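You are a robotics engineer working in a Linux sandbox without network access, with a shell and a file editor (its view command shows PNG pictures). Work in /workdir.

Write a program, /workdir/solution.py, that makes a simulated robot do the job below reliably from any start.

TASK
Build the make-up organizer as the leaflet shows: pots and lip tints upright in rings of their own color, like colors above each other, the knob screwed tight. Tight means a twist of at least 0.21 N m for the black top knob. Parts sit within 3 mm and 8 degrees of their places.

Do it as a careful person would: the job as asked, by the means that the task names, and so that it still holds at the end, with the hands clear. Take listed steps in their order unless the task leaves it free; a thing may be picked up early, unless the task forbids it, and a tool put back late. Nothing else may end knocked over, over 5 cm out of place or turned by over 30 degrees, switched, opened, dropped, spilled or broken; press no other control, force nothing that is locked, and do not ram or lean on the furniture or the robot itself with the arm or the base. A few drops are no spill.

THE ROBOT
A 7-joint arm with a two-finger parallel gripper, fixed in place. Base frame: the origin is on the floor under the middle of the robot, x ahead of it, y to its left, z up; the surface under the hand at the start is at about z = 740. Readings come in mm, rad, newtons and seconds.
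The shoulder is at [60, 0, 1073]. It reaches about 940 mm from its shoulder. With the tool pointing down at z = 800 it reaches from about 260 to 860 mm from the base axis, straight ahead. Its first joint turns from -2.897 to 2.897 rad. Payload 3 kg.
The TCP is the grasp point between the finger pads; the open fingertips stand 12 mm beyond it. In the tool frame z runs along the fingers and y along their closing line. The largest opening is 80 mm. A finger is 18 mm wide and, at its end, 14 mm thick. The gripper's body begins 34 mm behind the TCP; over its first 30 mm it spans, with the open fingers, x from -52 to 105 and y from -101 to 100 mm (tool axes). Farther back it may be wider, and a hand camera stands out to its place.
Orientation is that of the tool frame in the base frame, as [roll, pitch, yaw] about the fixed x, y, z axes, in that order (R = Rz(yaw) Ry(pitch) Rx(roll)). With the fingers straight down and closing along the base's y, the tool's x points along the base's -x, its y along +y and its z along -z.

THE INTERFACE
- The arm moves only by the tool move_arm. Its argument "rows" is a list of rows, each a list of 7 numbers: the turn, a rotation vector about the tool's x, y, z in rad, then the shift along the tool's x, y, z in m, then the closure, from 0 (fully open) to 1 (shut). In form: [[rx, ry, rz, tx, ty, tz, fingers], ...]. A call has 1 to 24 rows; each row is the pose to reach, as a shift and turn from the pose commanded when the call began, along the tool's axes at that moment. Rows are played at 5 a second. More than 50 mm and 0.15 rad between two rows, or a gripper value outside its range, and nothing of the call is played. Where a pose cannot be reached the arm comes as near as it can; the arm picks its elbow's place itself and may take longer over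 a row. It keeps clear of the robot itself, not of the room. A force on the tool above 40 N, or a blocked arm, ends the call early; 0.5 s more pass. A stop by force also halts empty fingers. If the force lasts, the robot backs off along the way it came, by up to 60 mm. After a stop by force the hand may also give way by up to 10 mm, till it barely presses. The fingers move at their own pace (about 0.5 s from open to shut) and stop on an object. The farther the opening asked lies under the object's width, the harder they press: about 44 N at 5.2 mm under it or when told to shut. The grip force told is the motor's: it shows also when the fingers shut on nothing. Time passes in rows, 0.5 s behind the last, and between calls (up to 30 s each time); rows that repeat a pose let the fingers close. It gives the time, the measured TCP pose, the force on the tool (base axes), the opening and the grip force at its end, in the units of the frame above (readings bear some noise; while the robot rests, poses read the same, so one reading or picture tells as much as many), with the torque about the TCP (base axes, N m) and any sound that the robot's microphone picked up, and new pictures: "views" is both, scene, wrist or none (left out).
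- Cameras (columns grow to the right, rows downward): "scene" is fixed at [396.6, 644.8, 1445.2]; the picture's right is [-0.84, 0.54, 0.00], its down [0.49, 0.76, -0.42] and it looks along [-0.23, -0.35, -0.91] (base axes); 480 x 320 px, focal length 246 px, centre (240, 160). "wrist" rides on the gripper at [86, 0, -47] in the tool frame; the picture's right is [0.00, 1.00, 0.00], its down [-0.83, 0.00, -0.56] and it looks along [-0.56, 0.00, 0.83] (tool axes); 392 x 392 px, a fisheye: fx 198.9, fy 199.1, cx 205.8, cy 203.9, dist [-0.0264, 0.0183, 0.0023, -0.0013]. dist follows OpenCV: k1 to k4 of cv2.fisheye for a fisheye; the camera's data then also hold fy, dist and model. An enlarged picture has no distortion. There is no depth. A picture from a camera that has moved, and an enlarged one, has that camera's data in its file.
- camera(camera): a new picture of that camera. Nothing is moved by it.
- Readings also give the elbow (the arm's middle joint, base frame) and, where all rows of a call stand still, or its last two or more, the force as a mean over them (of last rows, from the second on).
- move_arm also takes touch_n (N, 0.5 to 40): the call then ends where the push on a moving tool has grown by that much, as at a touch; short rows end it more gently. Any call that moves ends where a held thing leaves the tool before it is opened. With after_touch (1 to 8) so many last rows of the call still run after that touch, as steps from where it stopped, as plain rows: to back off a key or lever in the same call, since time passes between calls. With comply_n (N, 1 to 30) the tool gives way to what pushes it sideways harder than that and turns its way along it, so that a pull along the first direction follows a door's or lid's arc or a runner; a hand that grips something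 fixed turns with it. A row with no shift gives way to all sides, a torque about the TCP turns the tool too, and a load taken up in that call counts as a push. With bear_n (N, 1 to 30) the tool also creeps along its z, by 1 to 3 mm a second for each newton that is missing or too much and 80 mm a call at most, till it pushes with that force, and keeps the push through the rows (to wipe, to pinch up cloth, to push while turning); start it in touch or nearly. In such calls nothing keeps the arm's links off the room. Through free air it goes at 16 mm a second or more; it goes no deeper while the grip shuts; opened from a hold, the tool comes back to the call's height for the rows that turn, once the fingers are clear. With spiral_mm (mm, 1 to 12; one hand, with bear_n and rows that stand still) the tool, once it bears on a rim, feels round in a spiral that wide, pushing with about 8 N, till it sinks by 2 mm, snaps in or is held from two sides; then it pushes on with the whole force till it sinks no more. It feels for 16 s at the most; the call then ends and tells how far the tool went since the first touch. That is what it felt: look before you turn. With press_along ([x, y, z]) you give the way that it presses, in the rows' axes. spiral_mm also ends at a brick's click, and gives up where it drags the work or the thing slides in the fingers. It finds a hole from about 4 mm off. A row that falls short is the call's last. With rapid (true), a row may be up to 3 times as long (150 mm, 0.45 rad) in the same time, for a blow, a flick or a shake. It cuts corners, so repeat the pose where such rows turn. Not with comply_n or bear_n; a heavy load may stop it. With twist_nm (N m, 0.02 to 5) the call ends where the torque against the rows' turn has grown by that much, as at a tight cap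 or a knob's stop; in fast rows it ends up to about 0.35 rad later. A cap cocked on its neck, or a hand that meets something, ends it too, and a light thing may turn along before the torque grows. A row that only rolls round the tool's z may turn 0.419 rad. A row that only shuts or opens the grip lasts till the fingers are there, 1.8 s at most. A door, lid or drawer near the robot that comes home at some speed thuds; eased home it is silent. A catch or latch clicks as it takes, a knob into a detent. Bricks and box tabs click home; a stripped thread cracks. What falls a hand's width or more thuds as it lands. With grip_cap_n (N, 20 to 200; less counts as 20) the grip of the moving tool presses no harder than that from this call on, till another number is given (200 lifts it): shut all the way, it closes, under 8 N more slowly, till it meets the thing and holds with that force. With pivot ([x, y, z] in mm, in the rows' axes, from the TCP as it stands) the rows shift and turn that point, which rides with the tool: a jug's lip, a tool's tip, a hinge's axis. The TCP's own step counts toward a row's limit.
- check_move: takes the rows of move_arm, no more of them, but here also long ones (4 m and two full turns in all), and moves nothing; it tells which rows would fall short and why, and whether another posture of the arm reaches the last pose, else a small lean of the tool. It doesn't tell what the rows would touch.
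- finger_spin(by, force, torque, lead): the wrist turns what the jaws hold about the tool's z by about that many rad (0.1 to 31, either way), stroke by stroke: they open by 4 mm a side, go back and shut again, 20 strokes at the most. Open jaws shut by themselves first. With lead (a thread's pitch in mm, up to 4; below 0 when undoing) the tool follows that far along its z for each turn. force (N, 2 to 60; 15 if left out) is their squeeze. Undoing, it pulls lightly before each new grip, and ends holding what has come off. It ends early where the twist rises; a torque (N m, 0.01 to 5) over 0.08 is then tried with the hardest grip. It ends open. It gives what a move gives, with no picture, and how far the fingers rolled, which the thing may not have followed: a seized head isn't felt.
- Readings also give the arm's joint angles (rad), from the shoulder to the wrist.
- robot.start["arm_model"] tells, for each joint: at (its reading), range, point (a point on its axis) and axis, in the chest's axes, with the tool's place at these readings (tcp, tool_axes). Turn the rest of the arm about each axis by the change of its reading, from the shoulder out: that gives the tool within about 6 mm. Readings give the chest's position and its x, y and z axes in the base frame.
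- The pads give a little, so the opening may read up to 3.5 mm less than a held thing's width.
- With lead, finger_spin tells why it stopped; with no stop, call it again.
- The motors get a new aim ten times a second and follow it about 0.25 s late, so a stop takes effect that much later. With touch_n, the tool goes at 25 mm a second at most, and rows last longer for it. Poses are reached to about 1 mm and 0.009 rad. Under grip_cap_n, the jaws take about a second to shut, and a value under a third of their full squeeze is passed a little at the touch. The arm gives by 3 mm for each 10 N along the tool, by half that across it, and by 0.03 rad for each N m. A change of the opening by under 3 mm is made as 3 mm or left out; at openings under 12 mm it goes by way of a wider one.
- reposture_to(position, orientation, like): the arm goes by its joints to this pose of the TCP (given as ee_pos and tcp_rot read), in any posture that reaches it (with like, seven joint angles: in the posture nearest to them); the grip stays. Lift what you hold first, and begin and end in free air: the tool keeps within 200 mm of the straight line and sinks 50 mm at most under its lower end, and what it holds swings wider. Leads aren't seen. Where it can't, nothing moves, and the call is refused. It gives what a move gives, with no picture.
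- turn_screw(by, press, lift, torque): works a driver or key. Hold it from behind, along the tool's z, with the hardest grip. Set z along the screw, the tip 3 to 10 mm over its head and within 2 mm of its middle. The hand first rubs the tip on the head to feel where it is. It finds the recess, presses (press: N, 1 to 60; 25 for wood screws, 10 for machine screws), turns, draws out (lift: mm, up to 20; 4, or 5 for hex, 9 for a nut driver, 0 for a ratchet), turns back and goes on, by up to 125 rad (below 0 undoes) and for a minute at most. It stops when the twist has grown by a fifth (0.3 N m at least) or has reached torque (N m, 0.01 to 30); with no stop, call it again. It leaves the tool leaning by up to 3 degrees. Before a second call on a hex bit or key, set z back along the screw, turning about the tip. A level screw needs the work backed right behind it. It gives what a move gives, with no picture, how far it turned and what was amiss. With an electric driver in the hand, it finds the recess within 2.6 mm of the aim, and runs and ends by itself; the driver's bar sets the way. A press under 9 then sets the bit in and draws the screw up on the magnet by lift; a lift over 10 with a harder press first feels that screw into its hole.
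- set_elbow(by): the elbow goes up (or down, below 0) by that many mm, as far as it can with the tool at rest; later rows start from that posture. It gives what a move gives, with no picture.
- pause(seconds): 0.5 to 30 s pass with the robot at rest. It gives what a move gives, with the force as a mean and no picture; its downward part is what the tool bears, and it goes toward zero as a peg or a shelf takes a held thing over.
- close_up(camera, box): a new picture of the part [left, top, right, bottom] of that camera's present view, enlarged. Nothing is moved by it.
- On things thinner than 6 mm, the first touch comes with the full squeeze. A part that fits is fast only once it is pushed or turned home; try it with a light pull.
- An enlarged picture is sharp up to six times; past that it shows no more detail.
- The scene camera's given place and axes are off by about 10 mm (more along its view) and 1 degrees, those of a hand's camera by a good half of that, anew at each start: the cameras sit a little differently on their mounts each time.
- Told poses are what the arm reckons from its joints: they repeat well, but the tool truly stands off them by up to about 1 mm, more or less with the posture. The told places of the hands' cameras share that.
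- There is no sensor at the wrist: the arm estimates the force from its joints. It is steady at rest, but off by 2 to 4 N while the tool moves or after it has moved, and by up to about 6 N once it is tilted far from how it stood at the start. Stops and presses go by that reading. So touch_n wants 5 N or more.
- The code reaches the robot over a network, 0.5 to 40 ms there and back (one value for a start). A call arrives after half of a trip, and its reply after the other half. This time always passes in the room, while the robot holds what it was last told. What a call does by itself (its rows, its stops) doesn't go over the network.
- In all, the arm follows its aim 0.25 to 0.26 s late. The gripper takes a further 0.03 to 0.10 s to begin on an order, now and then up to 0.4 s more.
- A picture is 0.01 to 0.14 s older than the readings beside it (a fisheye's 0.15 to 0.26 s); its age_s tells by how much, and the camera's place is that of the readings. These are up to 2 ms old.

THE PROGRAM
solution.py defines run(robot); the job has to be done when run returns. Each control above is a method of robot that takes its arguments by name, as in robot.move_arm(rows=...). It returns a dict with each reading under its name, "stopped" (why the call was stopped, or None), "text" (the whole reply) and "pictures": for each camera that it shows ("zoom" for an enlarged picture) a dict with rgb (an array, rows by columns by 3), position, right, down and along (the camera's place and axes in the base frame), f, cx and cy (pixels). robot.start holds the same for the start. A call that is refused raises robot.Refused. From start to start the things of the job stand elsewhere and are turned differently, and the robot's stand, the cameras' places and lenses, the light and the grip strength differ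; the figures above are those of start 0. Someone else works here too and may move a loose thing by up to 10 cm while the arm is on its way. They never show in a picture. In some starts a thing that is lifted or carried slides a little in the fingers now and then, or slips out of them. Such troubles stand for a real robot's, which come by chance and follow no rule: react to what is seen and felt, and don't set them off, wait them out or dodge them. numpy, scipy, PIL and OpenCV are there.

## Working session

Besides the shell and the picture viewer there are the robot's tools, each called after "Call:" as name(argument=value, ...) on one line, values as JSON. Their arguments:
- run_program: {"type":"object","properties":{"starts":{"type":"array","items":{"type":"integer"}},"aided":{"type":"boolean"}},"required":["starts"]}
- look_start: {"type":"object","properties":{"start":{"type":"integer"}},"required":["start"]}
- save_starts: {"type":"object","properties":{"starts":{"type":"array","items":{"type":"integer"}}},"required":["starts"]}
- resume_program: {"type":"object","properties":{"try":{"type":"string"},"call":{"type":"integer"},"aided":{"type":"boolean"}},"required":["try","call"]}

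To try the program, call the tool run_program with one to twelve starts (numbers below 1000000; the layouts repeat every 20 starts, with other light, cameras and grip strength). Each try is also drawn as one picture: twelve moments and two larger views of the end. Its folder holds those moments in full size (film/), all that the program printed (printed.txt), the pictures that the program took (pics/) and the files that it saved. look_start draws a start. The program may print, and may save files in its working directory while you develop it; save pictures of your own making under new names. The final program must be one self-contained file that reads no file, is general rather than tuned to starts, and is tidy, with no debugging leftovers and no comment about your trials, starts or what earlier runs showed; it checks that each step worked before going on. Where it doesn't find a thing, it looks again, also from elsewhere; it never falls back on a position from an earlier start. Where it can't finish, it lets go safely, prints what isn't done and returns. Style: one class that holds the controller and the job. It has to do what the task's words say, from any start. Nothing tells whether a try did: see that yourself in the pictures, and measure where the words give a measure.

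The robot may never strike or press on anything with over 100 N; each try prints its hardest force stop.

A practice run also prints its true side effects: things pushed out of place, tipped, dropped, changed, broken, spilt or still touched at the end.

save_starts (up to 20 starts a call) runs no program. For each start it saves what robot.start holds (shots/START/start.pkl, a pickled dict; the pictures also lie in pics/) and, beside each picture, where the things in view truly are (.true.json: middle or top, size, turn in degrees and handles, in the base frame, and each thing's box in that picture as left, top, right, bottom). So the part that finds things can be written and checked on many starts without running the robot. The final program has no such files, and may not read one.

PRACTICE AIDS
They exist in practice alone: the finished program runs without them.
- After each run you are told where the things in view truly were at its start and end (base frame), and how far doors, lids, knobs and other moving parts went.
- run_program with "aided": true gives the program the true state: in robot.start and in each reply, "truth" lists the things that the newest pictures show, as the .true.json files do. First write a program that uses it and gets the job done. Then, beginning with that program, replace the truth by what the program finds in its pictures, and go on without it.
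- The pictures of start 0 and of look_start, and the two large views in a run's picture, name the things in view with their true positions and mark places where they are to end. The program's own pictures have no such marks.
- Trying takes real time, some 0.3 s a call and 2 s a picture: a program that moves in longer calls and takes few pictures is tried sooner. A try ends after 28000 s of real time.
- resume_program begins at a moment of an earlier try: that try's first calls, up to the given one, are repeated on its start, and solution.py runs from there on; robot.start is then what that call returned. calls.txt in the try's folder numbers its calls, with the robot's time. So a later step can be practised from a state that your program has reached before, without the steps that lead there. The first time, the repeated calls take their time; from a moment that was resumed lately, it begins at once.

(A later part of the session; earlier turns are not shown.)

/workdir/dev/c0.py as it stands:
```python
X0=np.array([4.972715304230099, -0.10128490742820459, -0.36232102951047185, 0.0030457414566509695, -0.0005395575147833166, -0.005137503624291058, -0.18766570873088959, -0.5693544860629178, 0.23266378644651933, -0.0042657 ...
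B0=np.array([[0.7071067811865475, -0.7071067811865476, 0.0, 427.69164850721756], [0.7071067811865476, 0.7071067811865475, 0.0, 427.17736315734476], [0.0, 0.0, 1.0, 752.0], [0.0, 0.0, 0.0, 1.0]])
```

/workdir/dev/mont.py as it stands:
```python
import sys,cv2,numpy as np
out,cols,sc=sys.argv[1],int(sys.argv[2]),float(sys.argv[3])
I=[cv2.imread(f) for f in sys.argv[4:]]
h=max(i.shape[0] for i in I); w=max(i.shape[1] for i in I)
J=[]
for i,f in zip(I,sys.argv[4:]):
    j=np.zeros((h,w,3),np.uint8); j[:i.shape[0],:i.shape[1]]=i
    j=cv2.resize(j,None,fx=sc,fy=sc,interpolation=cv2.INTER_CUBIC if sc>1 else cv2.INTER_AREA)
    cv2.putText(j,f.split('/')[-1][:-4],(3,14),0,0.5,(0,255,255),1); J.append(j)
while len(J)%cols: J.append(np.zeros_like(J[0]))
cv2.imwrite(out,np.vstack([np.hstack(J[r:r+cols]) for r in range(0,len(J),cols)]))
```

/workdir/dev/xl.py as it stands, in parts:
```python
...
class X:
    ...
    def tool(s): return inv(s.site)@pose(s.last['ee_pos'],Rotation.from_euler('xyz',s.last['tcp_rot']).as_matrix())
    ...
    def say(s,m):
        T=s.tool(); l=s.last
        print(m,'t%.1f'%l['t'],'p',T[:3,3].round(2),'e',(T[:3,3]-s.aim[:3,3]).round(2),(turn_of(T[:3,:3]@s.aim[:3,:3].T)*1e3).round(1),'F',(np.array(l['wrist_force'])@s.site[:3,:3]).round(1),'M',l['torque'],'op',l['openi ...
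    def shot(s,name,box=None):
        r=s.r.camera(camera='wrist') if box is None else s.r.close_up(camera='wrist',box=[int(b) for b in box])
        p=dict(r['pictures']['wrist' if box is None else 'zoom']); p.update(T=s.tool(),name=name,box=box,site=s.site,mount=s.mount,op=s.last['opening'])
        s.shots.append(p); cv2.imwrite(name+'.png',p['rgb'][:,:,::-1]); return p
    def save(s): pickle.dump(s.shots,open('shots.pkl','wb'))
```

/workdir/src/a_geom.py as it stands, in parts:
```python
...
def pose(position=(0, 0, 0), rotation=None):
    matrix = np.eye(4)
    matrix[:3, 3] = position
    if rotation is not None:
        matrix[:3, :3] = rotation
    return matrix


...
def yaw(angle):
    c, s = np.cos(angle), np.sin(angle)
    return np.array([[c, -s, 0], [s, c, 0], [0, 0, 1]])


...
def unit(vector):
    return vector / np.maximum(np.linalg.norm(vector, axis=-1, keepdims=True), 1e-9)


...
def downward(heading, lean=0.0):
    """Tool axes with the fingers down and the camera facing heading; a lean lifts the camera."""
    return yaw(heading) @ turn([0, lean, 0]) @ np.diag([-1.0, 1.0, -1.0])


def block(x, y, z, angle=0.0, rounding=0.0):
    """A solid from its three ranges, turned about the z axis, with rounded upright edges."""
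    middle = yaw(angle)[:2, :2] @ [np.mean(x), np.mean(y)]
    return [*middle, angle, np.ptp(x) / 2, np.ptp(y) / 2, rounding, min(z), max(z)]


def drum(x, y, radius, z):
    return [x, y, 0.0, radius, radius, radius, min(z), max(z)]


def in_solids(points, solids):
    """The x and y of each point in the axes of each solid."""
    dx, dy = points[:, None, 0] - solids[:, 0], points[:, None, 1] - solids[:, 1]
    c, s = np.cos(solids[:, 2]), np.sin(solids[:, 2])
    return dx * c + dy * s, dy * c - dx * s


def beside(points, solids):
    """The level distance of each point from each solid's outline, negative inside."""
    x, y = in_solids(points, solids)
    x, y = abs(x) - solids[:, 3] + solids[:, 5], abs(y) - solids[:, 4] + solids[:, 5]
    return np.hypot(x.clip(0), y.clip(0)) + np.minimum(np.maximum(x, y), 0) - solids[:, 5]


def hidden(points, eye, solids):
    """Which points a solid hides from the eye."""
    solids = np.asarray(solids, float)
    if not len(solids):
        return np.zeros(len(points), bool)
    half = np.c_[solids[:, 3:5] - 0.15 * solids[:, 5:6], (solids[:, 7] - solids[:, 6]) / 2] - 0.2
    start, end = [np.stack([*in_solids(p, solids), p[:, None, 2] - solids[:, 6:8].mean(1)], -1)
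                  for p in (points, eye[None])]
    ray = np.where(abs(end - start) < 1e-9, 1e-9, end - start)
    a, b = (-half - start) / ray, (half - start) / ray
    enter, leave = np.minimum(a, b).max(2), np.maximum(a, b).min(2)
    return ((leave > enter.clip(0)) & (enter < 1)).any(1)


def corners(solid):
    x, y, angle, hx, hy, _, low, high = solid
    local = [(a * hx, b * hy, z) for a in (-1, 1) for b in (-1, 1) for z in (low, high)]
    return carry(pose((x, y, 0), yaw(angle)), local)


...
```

Call:
resume_program(try="011_start0", call=235, aided=true)

```text
start 0: the program ran to its end; ended at 488 s after 36 calls; force stops 0; side effects: none; picture: runs/012_start0/film.png
truly, at the start (base frame, mm): long side rail middle [297.0, 651.0, 767.0], turned 45.0 degrees; white divider middle [187.0, 541.0, 775.0], turned 45.0 degrees; long side rail middle [322.0, 626.0, 767.0], turned 45.0 degrees; white divider middle [212.0, 516.0, 775.0], turned 45.0 degrees; long side rail middle [346.0, 601.0, 767.0], turned 45.0 degrees; white divider middle [237.0, 491.0, 775.0], turned 45.0 degrees; long side rail middle [371.0, 576.0, 767.0], turned 45.0 degrees; white divider middle [262.0, 467.0, 775.0], turned 45.0 degrees; red blush pot middle [557.0, 105.0, 756.0], turned 75.0 degrees; pink blush pot middle [447.0, 242.0, 768.0], turned -45.0 degrees; orange blush pot middle [646.0, 209.0, 756.0], turned -149.0 degrees; purple blush pot middle [535.0, 278.0, 768.0], turned 11.0 degrees; round upper tier middle [620.0, 352.0, 763.0], turned 45.0 degrees; brass collar middle [518.0, 518.0, 759.0], turned -127.0 degrees; red lip tint middle [404.0, 199.0, 775.0], turned 6.0 degrees; pink lip tint middle [345.0, 207.0, 749.0], turned -45.0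 degrees
truly, at the end (base frame, mm): long side rail middle [485.0, 369.0, 781.0], turned 45.0 degrees; long side rail middle [370.0, 484.0, 781.0], turned 45.0 degrees; white divider middle [398.0, 398.0, 789.0], turned -135.0 degrees; long side rail middle [370.0, 370.0, 795.0], turned 134.0 degrees; white divider middle [398.0, 457.0, 789.0], turned 134.0 degrees; long side rail middle [485.0, 485.0, 781.0], turned 135.0 degrees; white divider middle [457.0, 457.0, 789.0], turned 44.0 degrees; orange blush pot middle [429.0, 486.0, 782.0], turned 76.0 degrees; purple blush pot middle [369.0, 426.0, 782.0], turned -124.0 degrees; round upper tier middle [427.0, 427.0, 829.0], turned -45.0 degrees; brass collar middle [427.0, 426.0, 847.0], turned -172.0 degrees; red lip tint middle [404.0, 199.0, 775.0], turned 6.0 degrees; pink lip tint middle [345.0, 207.0, 749.0], turned -45.0 degrees; orange lip tint middle [232.0, 409.0, 787.0], turned 8.0 degrees; purple lip tint middle [337.0, 273.0, 775.0], turned 154.0 degrees; black top knob middle [428.0, 427.0, 866.0], turned -67.0 degrees
 33.7 
hover t323.7 p [-5.0000e-02 -5.0000e-02  1.3107e+02] e [-0.05 -0.05 -0.93] [-1.3 -8.4 -2.5] F [-1.3 -0.3 -0.4] M [0.15, 0.11, 0.14] op 0.0 34.2 
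STOP stopped in row 4: the force on
in t325.1 p [3.8000e-01 1.1000e-01 1.2567e+02] e [0.38 0.11 0.  ] [-1.3 -8.4 -2.5] F [-3.3 -2.4  1.8] M [0.23, 0.09, 0.01] op 0.0 33.9 
open t326.3 p [3.8000e-01 1.1000e-01 1.2567e+02] e [0.38 0.11 0.  ] [-1.3 -8.4 -2.5] F [-2.5 -2.3  0.1] M [0.27, 0.14, 0.03] op 31.9 0.0 
grip t335.3 p [152.86  99.64  18.71] e [ 1.06 -0.86  0.71] [ 3.1 -5.4 -5.9] F [-0.9  0.3  3.4] M [0.15, -0.06, 0.01] op 28.7 44.1 
hover t340.7 p [ -0.2   -0.5  136.07] e [-0.2  -0.5   0.07] [ 2.7 -3.4 -3.5] F [-0.6  0.1  0.9] M [-0.04, 0.1, 0.22] op 28.7 43.8 
STOP stopped in row 6: the force on
in t342.4 p [ -0.19  -0.19 130.07] e [-0.19 -0.19  0.  ] [ 2.7 -3.4 -3.5] F [-1.   1.4  1.9] M [0.1, -0.1, 0.02] op 28.7 44.4 
t: 392.9
ee_pos: [427.1, 427.0, 880.8]
tcp_rot: [-3.129, 0.0, -1.798]
wrist_force: [-1.3, -1.2, -0.4]
mean force: [-1.34, -1.18, -0.38]
torque: [0.07, -0.04, 0.18]
opening: 44.9
finger_force: 0.1
joint angles: [0.958, 0.325, -0.096, 2.18, 0.033, 0.632, -0.503]
elbow: [169.1, 142.0, 1346.1]
chest position: [0.1, 0.0, 1072.8]
chest axes: [[1.0, 0.0, 0.0], [0.0, 1.0, 0.0], [0.0, 0.0, 1.0]]
fingers rolled: 12.008
strokes: 6
spun t392.9 p [ -0.54   0.32 128.57] e [0. 0. 0.] [0. 0. 0.] F [-1.8  0.1 -0.4] M [0.07, -0.04, 0.18] op 44.9 0.1 
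t: 436.4
ee_pos: [427.0, 426.9, 878.8]
tcp_rot: [-3.142, -0.002, 1.902]
wrist_force: [-0.5, -1.4, -1.0]
mean force: [-0.49, -1.54, -0.43]
torque: [0.08, 0.07, 0.06]
opening: 44.9
finger_force: 0.1
joint angles: [1.152, 0.344, -0.29, 2.175, 0.164, 0.642, 1.986]
elbow: [154.9, 156.1, 1343.9]
chest position: [0.1, 0.0, 1072.8]
chest axes: [[1.0, 0.0, 0.0], [0.0, 1.0, 0.0], [0.0, 0.0, 1.0]]
fingers rolled: 12.008
strokes: 5
spun t436.4 p [ -0.68   0.32 126.57] e [0. 0. 0.] [0. 0. 0.] F [-1.3 -0.6 -1. ] M [0.08, 0.07, 0.06] op 44.9 0.1 
t: 488.2
ee_pos: [426.5, 427.1, 877.8]
tcp_rot: [-3.124, 0.004, 2.461]
wrist_force: [-0.6, -0.3, 0.4]
mean force: [-0.51, -0.12, -0.36]
torque: [0.11, -0.05, 0.23]
opening: 44.9
finger_force: 0.0
joint angles: [1.25, 0.363, -0.386, 2.159, 0.209, 0.674, 1.4]
elbow: [147.9, 164.0, 1341.0]
chest position: [0.1, 0.0, 1072.8]
chest axes: [[1.0, 0.0, 0.0], [0.0, 1.0, 0.0], [0.0, 0.0, 1.0]]
fingers rolled: 12.008
strokes: 5
spun t488.2 p [ -0.89   0.82 125.57] e [0. 0. 0.] [0. 0. 0.] F [-0.6  0.2  0.4] M [0.11, -0.05, 0.23] op 44.9 0.0
```

```bash
cd /workdir && R=runs/012_start0; head -6 $R/printed.txt | cut -c1-220; grep -h "^spun" $R/printed.txt; python3 dev/mont.py tmp/a.png 4 1.0 $R/{collar_pre,collar_up,collar,collar_on,knob_z,knob_in,spun0,spun2}.png
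```

```text
[119.13682629  19.55920913   7.02273504]
STOP stopped in row 2: the force on
grip t317.2 p [119.99  19.3   50.52] e [ 0.86 -0.26  0.4 ] [-0.7 -3.  -2.3] F [-0.9 -0.1  1.2] M [-0.02, 0.2, 0.09] op 0.0 33.7 
hover t323.7 p [-5.0000e-02 -5.0000e-02  1.3107e+02] e [-0.05 -0.05 -0.93] [-1.3 -8.4 -2.5] F [-1.3 -0.3 -0.4] M [0.15, 0.11, 0.14] op 0.0 34.2 
STOP stopped in row 4: the force on
in t325.1 p [3.8000e-01 1.1000e-01 1.2567e+02] e [0.38 0.11 0.  ] [-1.3 -8.4 -2.5] F [-3.3 -2.4  1.8] M [0.23, 0.09, 0.01] op 0.0 33.9 
spun t392.9 p [ -0.54   0.32 128.57] e [0. 0. 0.] [0. 0. 0.] F [-1.8  0.1 -0.4] M [0.07, -0.04, 0.18] op 44.9 0.1 
spun t436.4 p [ -0.68   0.32 126.57] e [0. 0. 0.] [0. 0. 0.] F [-1.3 -0.6 -1. ] M [0.08, 0.07, 0.06] op 44.9 0.1 
spun t488.2 p [ -0.89   0.82 125.57] e [0. 0. 0.] [0. 0. 0.] F [-0.6  0.2  0.4] M [0.11, -0.05, 0.23] op 44.9 0.0 
```

View /workdir/tmp/a.png

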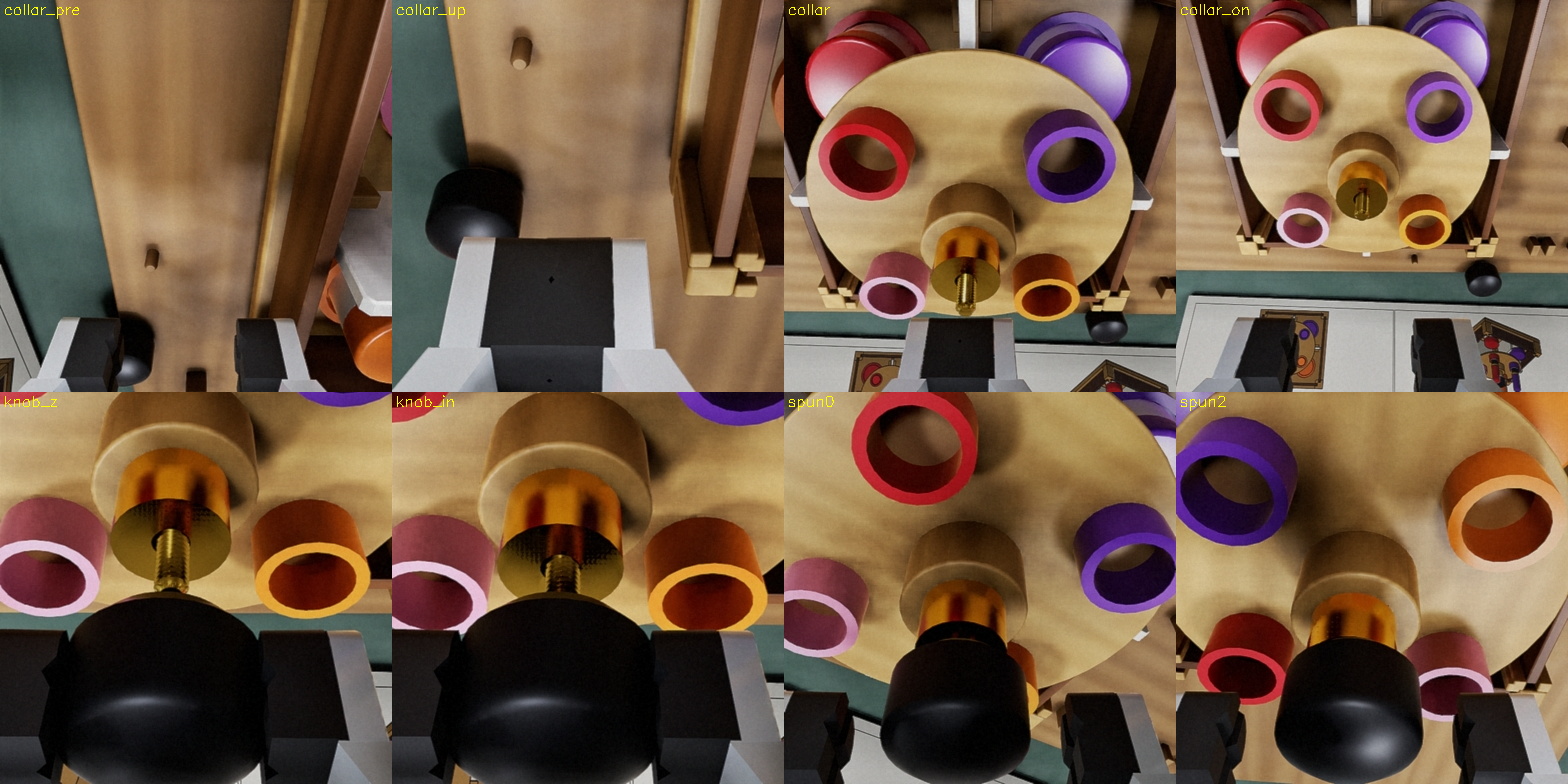

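```bash
cd /workdir && grep -n "34[0-9]\.[0-9] s" runs/012_start0/calls.txt | tr '\n' ';'; cat > dev/x4.py <<'E'
def run(robot):
    a=X(robot,X0,B0); Z2=[130,150,280,300]
    def knob():
        r=robot.camera(camera='wrist'); print('   ',[(t['centre'],t['size'],t['yaw'],t['tilt'],t['foot_top_z']) for t in r['truth'] if 'knob' in t['name']])
    knob()
    for k in range(12):
        a.last=robot.finger_spin(by=6.28,force=25,torque=.35,lead=1.25); a.aim=a.tool(); a.say('spun'); print([l for l in a.last['text'].split('\n')[12:] if not l.startswith('truth')][:4],a.last['stopped']); knob()
        if a.last['stopped']: break
    a.shot('end',Z2); a.save()
E
cat src/a_geom.py dev/xl.py dev/c0.py dev/x4.py > solution.py
```

```text
261:261 340.7 s move_arm;262:262 340.7 s close_up;263:263 340.7 s close_up;264:264 342.4 s move_arm;265:265 342.4 s close_up;
```

Call:
resume_program(try="012_start0", call=265, aided=true)

```text
start 0: the program ran to its end; ended at 543 s after 16 calls; force stops 0; side effects: none; picture: runs/013_start0/film.png
truly, at the start (base frame, mm): long side rail middle [297.0, 651.0, 767.0], turned 45.0 degrees; white divider middle [187.0, 541.0, 775.0], turned 45.0 degrees; long side rail middle [322.0, 626.0, 767.0], turned 45.0 degrees; white divider middle [212.0, 516.0, 775.0], turned 45.0 degrees; long side rail middle [346.0, 601.0, 767.0], turned 45.0 degrees; white divider middle [237.0, 491.0, 775.0], turned 45.0 degrees; long side rail middle [371.0, 576.0, 767.0], turned 45.0 degrees; white divider middle [262.0, 467.0, 775.0], turned 45.0 degrees; red blush pot middle [557.0, 105.0, 756.0], turned 75.0 degrees; pink blush pot middle [447.0, 242.0, 768.0], turned -45.0 degrees; orange blush pot middle [646.0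, 209.0, 756.0], turned -149.0 degrees; purple blush pot middle [535.0, 278.0, 768.0], turned 11.0 degrees; round upper tier middle [620.0, 352.0, 763.0], turned 45.0 degrees; brass collar middle [518.0, 518.0, 759.0], turned -127.0 degrees; red lip tint middle [404.0, 199.0, 775.0], turned 6.0 degrees; pink lip tint middle [345.0, 207.0, 749.0], turned -45.0 degrees
truly, at the end (base frame, mm): long side rail middle [485.0, 369.0, 781.0], turned 45.0 degrees; white divider middle [457.0, 397.0, 789.0], turned -46.0 degrees; long side rail middle [371.0, 484.0, 781.0], turned 45.0 degrees; white divider middle [398.0, 397.0, 789.0], turned -135.0 degrees; long side rail middle [370.0, 369.0, 795.0], turned 134.0 degrees; white divider middle [398.0, 457.0, 789.0], turned 134.0 degrees; long side rail middle [485.0, 485.0, 781.0], turned 135.0 degrees; white divider middle [457.0, 457.0, 789.0], turned 44.0 degrees; red blush pot middle [428.0, 367.0, 782.0], turned 119.0 degrees; pink blush pot middle [487.0, 427.0, 782.0], turned -45.0 degrees; orange blush pot middle [429.0, 485.0, 782.0], turned 76.0 degrees; purple blush pot middle [369.0, 426.0, 782.0], turned -124.0 degrees; round upper tier middle [428.0, 427.0, 829.0], turned -46.0 degrees; brass collar middle [427.0, 426.0, 847.0], turned -172.0 degrees; orange lip tint middle [232.0, 409.0, 787.0], turned 8.0 degrees; purple lip tint middle [337.0, 273.0, 775.0], turned 154.0 degrees
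    []
spun t370.4 p [ -0.61   0.38 129.17] e [0. 0. 0.] [0. 0. 0.] F [-2.2  0.2  1.6] M [0.15, -0.17, 0.14] op 44.7 0.0 
['fingers rolled: 6.283', 'strokes: 4'] None
    []
spun t399.4 p [ -1.6    0.25 128.27] e [0. 0. 0.] [0. 0. 0.] F [-1.3 -0.8  0.8] M [0.15, 0.05, 0.02] op 44.7 0.0 
['fingers rolled: 6.283', 'strokes: 4'] None
    []
spun t428.9 p [3.0000e-02 3.2000e-01 1.2777e+02] e [0. 0. 0.] [0. 0. 0.] F [-1.6  0.3 -1.1] M [0.17, -0.23, 0.2] op 44.7 0.1 
['fingers rolled: 6.283', 'strokes: 4'] None
    []
spun t458.9 p [ -1.17   0.39 127.07] e [0. 0. 0.] [0. 0. 0.] F [-2.  -1.3  0.1] M [0.17, 0.07, 0.08] op 44.7 0.1 
['fingers rolled: 6.283', 'strokes: 4'] None
    []
spun t488.1 p [ -0.68   0.33 126.17] e [0. 0. 0.] [0. 0. 0.] F [-1.6 -0.8 -1.3] M [0.22, -0.03, 0.02] op 44.7 0.0 
['fingers rolled: 6.283', 'strokes: 4'] None
    []
spun t518.2 p [ -0.82   0.33 125.67] e [0. 0. 0.] [0. 0. 0.] F [-1.8 -2.1 -0.5] M [0.17, 0.11, 0.12] op 44.4 0.0 
['fingers rolled: 6.283', 'strokes: 4'] None
    []
spun t542.8 p [ -0.68   0.33 125.57] e [0. 0. 0.] [0. 0. 0.] F [-2.8 -1.2  1.8] M [0.31, 0.01, 0.03] op 44.4 0.0 
['fingers rolled: 2.339', 'strokes: 4', 'stopped: the twist at the wrist rose to the torque asked for'] the twist at the wrist rose to the torque asked for
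    []
```

```bash
cd /workdir
python3 - <<'E'
s=open('src/a_geom.py').read()
a=s.index('def hidden('); b=s.index('def corners(')
s=s[:a]+'''def free_run(eye, points, solids):
    """The share of the way from the eye to each point that lies before the first solid."""
    solids = np.asarray(solids, float)
    half = np.c_[solids[:, 3:5] - 0.2 * solids[:, 5:6], (solids[:, 7] - solids[:, 6]) / 2] - 0.2
    enter, leave = 0.0, np.inf
    for size, start, end in zip(half.T, *[(*in_solids(p, solids), p[:, 2:] - solids[:, 6:].mean(1))
                                          for p in (eye[None], points)]):
        ray = np.where(abs(end - start) < 1e-9, 1e-9, end - start)
        a, b = (-size - start) / ray, (size - start) / ray
        enter, leave = np.maximum(enter, np.minimum(a, b)), np.minimum(leave, np.maximum(a, b))
    return np.where(leave > enter, enter, np.inf).min(1)


def gaps(points, solids):
    """The distance of each point from the nearest solid, all taken to reach down to the floor."""
    solids = np.asarray(solids, float)
    side, above = beside(points, solids), points[:, 2:] - solids[:, 7]
    return (np.hypot(side.clip(0), above.clip(0)) + np.maximum(side, above).clip(None, 0)).min(1)


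def circle(count):
    angles = (np.arange(count) + 0.37) * 2 * np.pi / count
    return np.c_[np.cos(angles), np.sin(angles)]


def rectangle(length, width):
    return np.array([[1, -1], [1, 1], [-1, 1], [-1, -1]]) * [length / 2, width / 2]


def lattice(*axes):
    return np.stack(np.meshgrid(*axes, indexing='ij'), -1).reshape(-1, len(axes)).astype(float)
'''
open('src/a_geom.py','w').write(s)
E
cat > src/b_model.py <<'E'


# ---------------------------------------------------------------- colors and shapes

COLORS = ('red', 'pink', 'purple', 'orange', 'white', 'black', 'brass', 'walnut', 'wood', 'plain')
WOOD, PLAIN = COLORS.index('wood'), COLORS.index('plain')
# The way in Lab space in which each ring color stands out from wood; all else is told by lightness.
CONTRAST = np.array([(0, 0.95, -0.3), (0, 0.45, -0.9), (0, 0.5, -0.86), (0, 0.75, 0.65)] + [(1, 0, 0)] * 6)


def likeness(rgb):
    """How well each pixel goes with each of COLORS, from -1 to 1."""
    hue, strength, light = cv2.split(cv2.cvtColor(rgb, cv2.COLOR_RGB2HSV))
    hue = (hue + 180) % 360 - 180

    def over(value, limit, soft):
        return np.clip((value - limit) / soft, -1, 1)

    def hues(low, high):
        return np.minimum(over(hue, low, 4), over(high, hue, 4))

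    def every(*tests):
        return np.min(tests, 0)

    lit = over(light, 0.1, 0.04)
    glare = every(over(light, 0.85, 0.05), over(0.3, strength, 0.1)).clip(None, 0.2)
    maps = [np.maximum(glare, every(hues(-16, 11), over(strength, 0.55, 0.12), lit)),
            np.maximum(glare, every(hues(-78, 3), over(strength, 0.04, 0.03), over(0.66, strength, 0.08),
                                    over(light, 0.22, 0.08))),
            np.maximum(glare, every(hues(-110, -55), over(strength, 0.3, 0.1), lit)),
            np.maximum(glare, every(hues(12, 55), over(strength + (light - 0.8).clip(0), 0.66, 0.08),
                                    over(light, 0.25, 0.08))),
            every(over(np.where(abs(hue - 10) < 60, 0.36, 0.14), strength, 0.08), over(light, 0.2, 0.08)),
            np.maximum(over(0.14, light, 0.05), over(0.25, strength, 0.1).clip(None, -0.2)),
            np.maximum(glare, every(hues(10, 62), over(strength, 0.7, 0.1), lit)),
            np.maximum(every(hues(0, 27), over(0.5, light, 0.1)), -lit)]
    return np.dstack(maps + [0 * hue] * 2).astype(np.float32)


def lathe(outline, profile, at=(0, 0)):
    """Edge and surface samples of a body. The profile gives, from the bottom up, rows of the
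    outline's scale, the height, and the color of the face that follows."""
    scale, height = np.array([row[:2] for row in profile], float).T
    nodes = np.dstack([scale[:, None, None] * outline + at, np.tile(height[:, None], len(outline))])
    ahead = np.roll(nodes, -1, 1)
    area = np.cross(ahead[1:] - nodes[:-1], nodes[1:] - ahead[:-1]) / 2
    normal = unit(area)
    color = np.tile([[COLORS.index(row[2])] for row in profile[:-1]], len(outline))
    outer = np.tile(np.diff(height)[:, None] >= 0, len(outline))
    faces = np.dstack([normal, color, outer])
    edges = []
    for group in ((nodes[1:-1], ahead[1:-1], faces[1:], faces[:-1]),
                  (nodes[:-1], nodes[1:], np.roll(faces, 1, 1), faces)):
        for start, end, left, right in zip(*[a.reshape(-1, a.shape[-1]) for a in group]):
            along, bend = unit(end - start), left[:3] @ right[:3]
            fold = left[3] != right[3] or bend < 0.5 and np.cross(left[:3], right[:3]) @ along > 0
            if fold or bend < 0.9999:
                count = int(np.clip(np.linalg.norm(end - start) / 2.5, 4 if len(outline) == 4 else 1, 30))
                edges += [[*(start + share * (end - start)), *along, *left[:4], *right[:4], fold, left[4] * right[4]]
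                          for share in np.linspace(0, 1, count + 2)[1:-1]]
    size = (np.linalg.norm(area, axis=2) * (color < WOOD)).ravel()
    count = int(size.sum() / 4)
    i, j = np.divmod(np.searchsorted(np.cumsum(size), (np.arange(count) + 0.5) * 4), len(outline))
    u, v = np.random.default_rng(0).random((2, count, 1))
    points = (nodes[i, j] * u + ahead[i, j] * (1 - u)) * v + (nodes[i + 1, j] * u + ahead[i + 1, j] * (1 - u)) * (1 - v)
    return np.array(edges), np.c_[points, normal[i, j], color[i, j]]


def shape(*bodies, signed=False):
    """Bodies put together. A signed shape is of light wood and rings, lit from above."""
    edges, skin = [np.vstack(samples) for samples in zip(*bodies)]
    if signed:
        edges = edges[(edges[:, 9] != WOOD) | (edges[:, 8] > 0.9)]
    skin = skin[np.random.default_rng(0).permutation(len(skin))[:220]]
    return Record(points=edges[:, :3], along=edges[:, 3:6], left=edges[:, 6:10], right=edges[:, 10:14],
                  fold=edges[:, 14] > 0, outer=edges[:, 15] > 0, signed=signed,
                  skin=skin[:, :3], normals=skin[:, 3:6], colors=skin[:, 6].astype(int))


def slab(length, width, z, color, at=(0, 0)):
    return lathe(rectangle(length, width), [(0, z[0], color), (1, z[0], color), (1, z[1], color), (0, z[1])], at)


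# ---------------------------------------------------------------- the kit

TABLE, PLATE, TIER_SEAT, TENON_TOP, ROD_TOP = -12.0, 14.0, 66.0, 88.0, 114.0
CORNERS = {'red': (-1, -1), 'purple': (-1, 1), 'pink': (1, -1), 'orange': (1, 1)}
QUARTERS = np.arange(4) * np.pi / 2
POT_RING, TINT_RING = 42.4, 31.8
ROUND = circle(40)

BASE_BLOCKS = [block((-90.2, 90.2), (-90.2, 90.2), (0, PLATE)), block((-7, 7), (-7, 7), (0, TENON_TOP))] + [
    block(x, y, (0, top), angle) for angle in QUARTERS for x, y, top in (
        ((77.4, 90), (77.4, 90), 46.5), ((3.2, 13.4), (3.2, 13.4), TIER_SEAT + 0.7),
        ((60.9, 72.2), (3.15, 7.7), 26.3), ((60.9, 72.2), (-7.7, -3.15), 26.3))]
BASE_SOLIDS = BASE_BLOCKS + [drum(0, 0, 3, (0, ROD_TOP))] + [
    block(x, (71.3 * side, 77.4 * side), (0, 46.5), angle)
    for angle in QUARTERS for side in (1, -1) for x in ((73.3, 78.4), (84.6, 90))]
BASE = shape(*[slab(*(abs(yaw(b[2])[:2, :2]) @ b[3:5] * 2), b[6:], 'wood', b[:2]) for b in BASE_BLOCKS],
             *[lathe(ROUND, [(0, PLATE, 'plain'), (24.9, PLATE, c), (24.9, 18.9, c), (21.2, 18.9, c),
                             (21.2, 14.5, c), (0, 14.5)], np.multiply(at, POT_RING)) for c, at in CORNERS.items()],
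             signed=True)
# The work board with its tint rack, its pin and the holders of the rails and dividers.
BOARD_SOLIDS = [block((-2000, 2000), (-2000, 2000), (-100, TABLE)), block((-157.5, 157.5), (-275, 275), (TABLE, 0)),
                block((-152, -120), (-94, 94), (0, 20)), drum(135, 38, 4, (0, 12)),
                block((-124, -55), (137, 258), (0, 12)), block((0, 130), (137, 258), (0, 12))]


def kit():
    """The parts in the leaflet's order. The origin of each is its middle; width is that of the
    place to grip, and key is a point of telling color."""
    def part(kind, color, size, width, key, *bodies):
        return Record(kind=kind, color=color, name=f'{color} {kind}', size=np.array(size, float), width=width,
                      shape=shape(*bodies, signed=kind == 'tier'), key=np.array(key, float),
                      flat=kind in ('rail', 'divider'), pose=None, goal=None, done=False)

    def turned(kind, color, diameter, height, key, profile):
        return part(kind, color, (diameter, diameter, height), diameter, (0, 0, key),
                    lathe(ROUND, [(r, z - height / 2, *rest) for r, z, *rest in profile]))

    parts = [part('rail', 'walnut', (152, 5, 30), 5, (0, 0, 10), slab(152, 5, (-15, 15), 'walnut')) for _ in range(4)]
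    parts += [part('divider', 'white', (69, 5, 46), 5, (0, 0, 15), slab(69, 5, (-23, 23), 'white')) for _ in range(4)]
    parts += [turned('pot', c, 40, 32, 10, [(0, 0, 'white'), (18.5, 0, 'white'), (19.7, 1.2, 'white'), (19.7, 21, c),
                                            (20, 21.3, c), (20, 30.5, c), (18.5, 32, c), (0, 32)]) for c in CORNERS]
    parts.append(part(
        'tier', 'purple', (125, 125, 22), 34, (-TINT_RING, TINT_RING, 6),
        lathe(circle(60), [(0, -11, 'wood'), (62.5, -11, 'wood'), (62.5, -6, 'wood'), (0, -6)]),
        lathe(ROUND, [(17, -6, 'wood'), (17, 11, 'wood'), (0, 11)]),
        lathe(rectangle(15, 15), [(1.1, 11, 'wood'), (1, 11, 'plain'), (0, 11)]),
        *[lathe(ROUND, [(0, -6, 'plain'), (14, -6, c), (14, 9, c), (10.7, 9, c), (10.7, 0)],
                np.multiply(at, TINT_RING)) for c, at in CORNERS.items()]))
    parts[-1].name = 'tier'
    parts.append(turned('collar', 'brass', 22, 14, 0, [(0, 0, 'plain'), (3.6, 0, 'brass'), (11, 0, 'brass'),
                                                       (11, 14, 'brass'), (3.6, 14, 'plain'), (0, 14)]))
    parts.append(turned('knob', 'black', 30, 24, 2, [(0, 0, 'black'), (10, 0, 'black'), (10, 5, 'black'),
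                                                     (15, 7, 'black'), (15, 20, 'black'), (12, 24, 'black'), (0, 24)]))
    parts += [turned('tint', c, 19, 70, 16, [(0, 0, 'black'), (9, 0, 'black'), (9, 27, 'plain'), (9.5, 31, c),
                                             (9.5, 69, c), (8.5, 70, c), (0, 70)]) for c in CORNERS]
    return parts
E
cat > dev/x5.py <<'E'
def run(robot):
    a=X(robot,X0,B0)
    def view(name,tgt,dist,h,lean,half):
        R=downward(h,lean); a.over(pose(np.array(tgt)-dist*(R@[-.56,0,.83])-R@[86,0,-47],R),z=230); a.shot(name,[206-half,204-half,206+half,204+half]); a.shots[-1]['tgt']=tgt
    for n,t,hs in (('pot',(-137.4,-318.2,4),(0,1.57,3.1)),('tint',(-178.5,-143.5,22),(0,1.57,-1)),('lying',(-214.3,-95.8,-3),(0,1.57,3.1)),('collar',(128.3,.4,7),(.3,1.57,-1.57)),('knob',(151.8,100.5,12),(.3,1.57,-1.57)),('tier',(82.3,-188.9,11),(0,1.57,-1.57))):
        for k,h in enumerate(hs):
            view(n+str(k),t,230 if n in('collar','knob','lying') else 200,h,(-.45,-.3,.3)[k] if n not in('collar','knob') else (0,-.3,.3)[k],{'tier':70,'tint':40,'lying':40}.get(n,33))
    a.save()
E
cat src/a_geom.py dev/xl.py dev/c0.py dev/x5.py > solution.py
```

```text
(no output)
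```

Call:
run_program(starts=[0], aided=true)

```text
start 0: the program ran to its end; ended at 24 s after 16 calls; force stops 0; side effects: none; picture: runs/014_start0/film.png
truly, at the start (base frame, mm): long side rail middle [297.0, 651.0, 767.0], turned 45.0 degrees; white divider middle [187.0, 541.0, 775.0], turned 45.0 degrees; long side rail middle [322.0, 626.0, 767.0], turned 45.0 degrees; white divider middle [212.0, 516.0, 775.0], turned 45.0 degrees; long side rail middle [346.0, 601.0, 767.0], turned 45.0 degrees; white divider middle [237.0, 491.0, 775.0], turned 45.0 degrees; long side rail middle [371.0, 576.0, 767.0], turned 45.0 degrees; white divider middle [262.0, 467.0, 775.0], turned 45.0 degrees; red blush pot middle [557.0, 105.0, 756.0], turned 75.0 degrees; pink blush pot middle [447.0, 242.0, 768.0], turned -45.0 degrees; orange blush pot middle [646.0, 209.0, 756.0], turned -149.0 degrees; purple blush pot middle [535.0, 278.0, 768.0], turned 11.0 degrees; round upper tier middle [620.0, 352.0, 763.0], turned 45.0 degrees; brass collar middle [518.0, 518.0, 759.0], turned -127.0 degrees; red lip tint middle [404.0, 199.0, 775.0], turned 6.0 degrees; pink lip tint middle [345.0, 207.0, 749.0], turned -45.0 degrees
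truly, at the end (base frame, mm): long side rail middle [297.0, 651.0, 767.0], turned 45.0 degrees; white divider middle [187.0, 541.0, 775.0], turned 45.0 degrees; long side rail middle [322.0, 626.0, 767.0], turned 45.0 degrees; white divider middle [212.0, 516.0, 775.0], turned 45.0 degrees; long side rail middle [346.0, 601.0, 767.0], turned 45.0 degrees; white divider middle [237.0, 491.0, 775.0], turned 45.0 degrees; long side rail middle [371.0, 576.0, 767.0], turned 45.0 degrees; white divider middle [262.0, 467.0, 775.0], turned 45.0 degrees; red blush pot middle [557.0, 105.0, 756.0], turned 75.0 degrees; pink blush pot middle [447.0, 242.0, 768.0], turned -45.0 degrees; orange blush pot middle [646.0, 209.0, 756.0], turned -149.0 degrees; purple blush pot middle [535.0, 278.0, 768.0], turned 11.0 degrees; round upper tier middle [620.0, 352.0, 763.0], turned 45.0 degrees; brass collar middle [518.0, 518.0, 759.0], turned -127.0 degrees; red lip tint middle [404.0, 199.0, 775.0], turned 6.0 degrees; pink lip tint middle [345.0, 207.0, 749.0], turned -45.0 degrees
t: 24.1
ee_pos: [358.0, 145.1, 983.2]
tcp_rot: [-3.109, 0.423, -2.229]
wrist_force: [2.8, -3.1, 0.3]
torque: [0.25, 0.35, 0.07]
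opening: 80.0
finger_force: 0.1
joint angles: [1.108, -1.065, -1.038, 3.033, -1.098, 0.707, 0.166]
elbow: [8.9, -261.0, 1263.0]
out of reach, approached as far as the arm can: row 1 (row 1: the arm would meet the robot's body; short by 37.0 mm and 0.0 rad)
joints allow a turn about the tool's z of: [1.92, 0.0]
chest position: [0.1, 0.0, 1072.8]
chest axes: [[1.0, 0.0, 0.0], [0.0, 1.0, 0.0], [0.0, 0.0, 1.0]]
```

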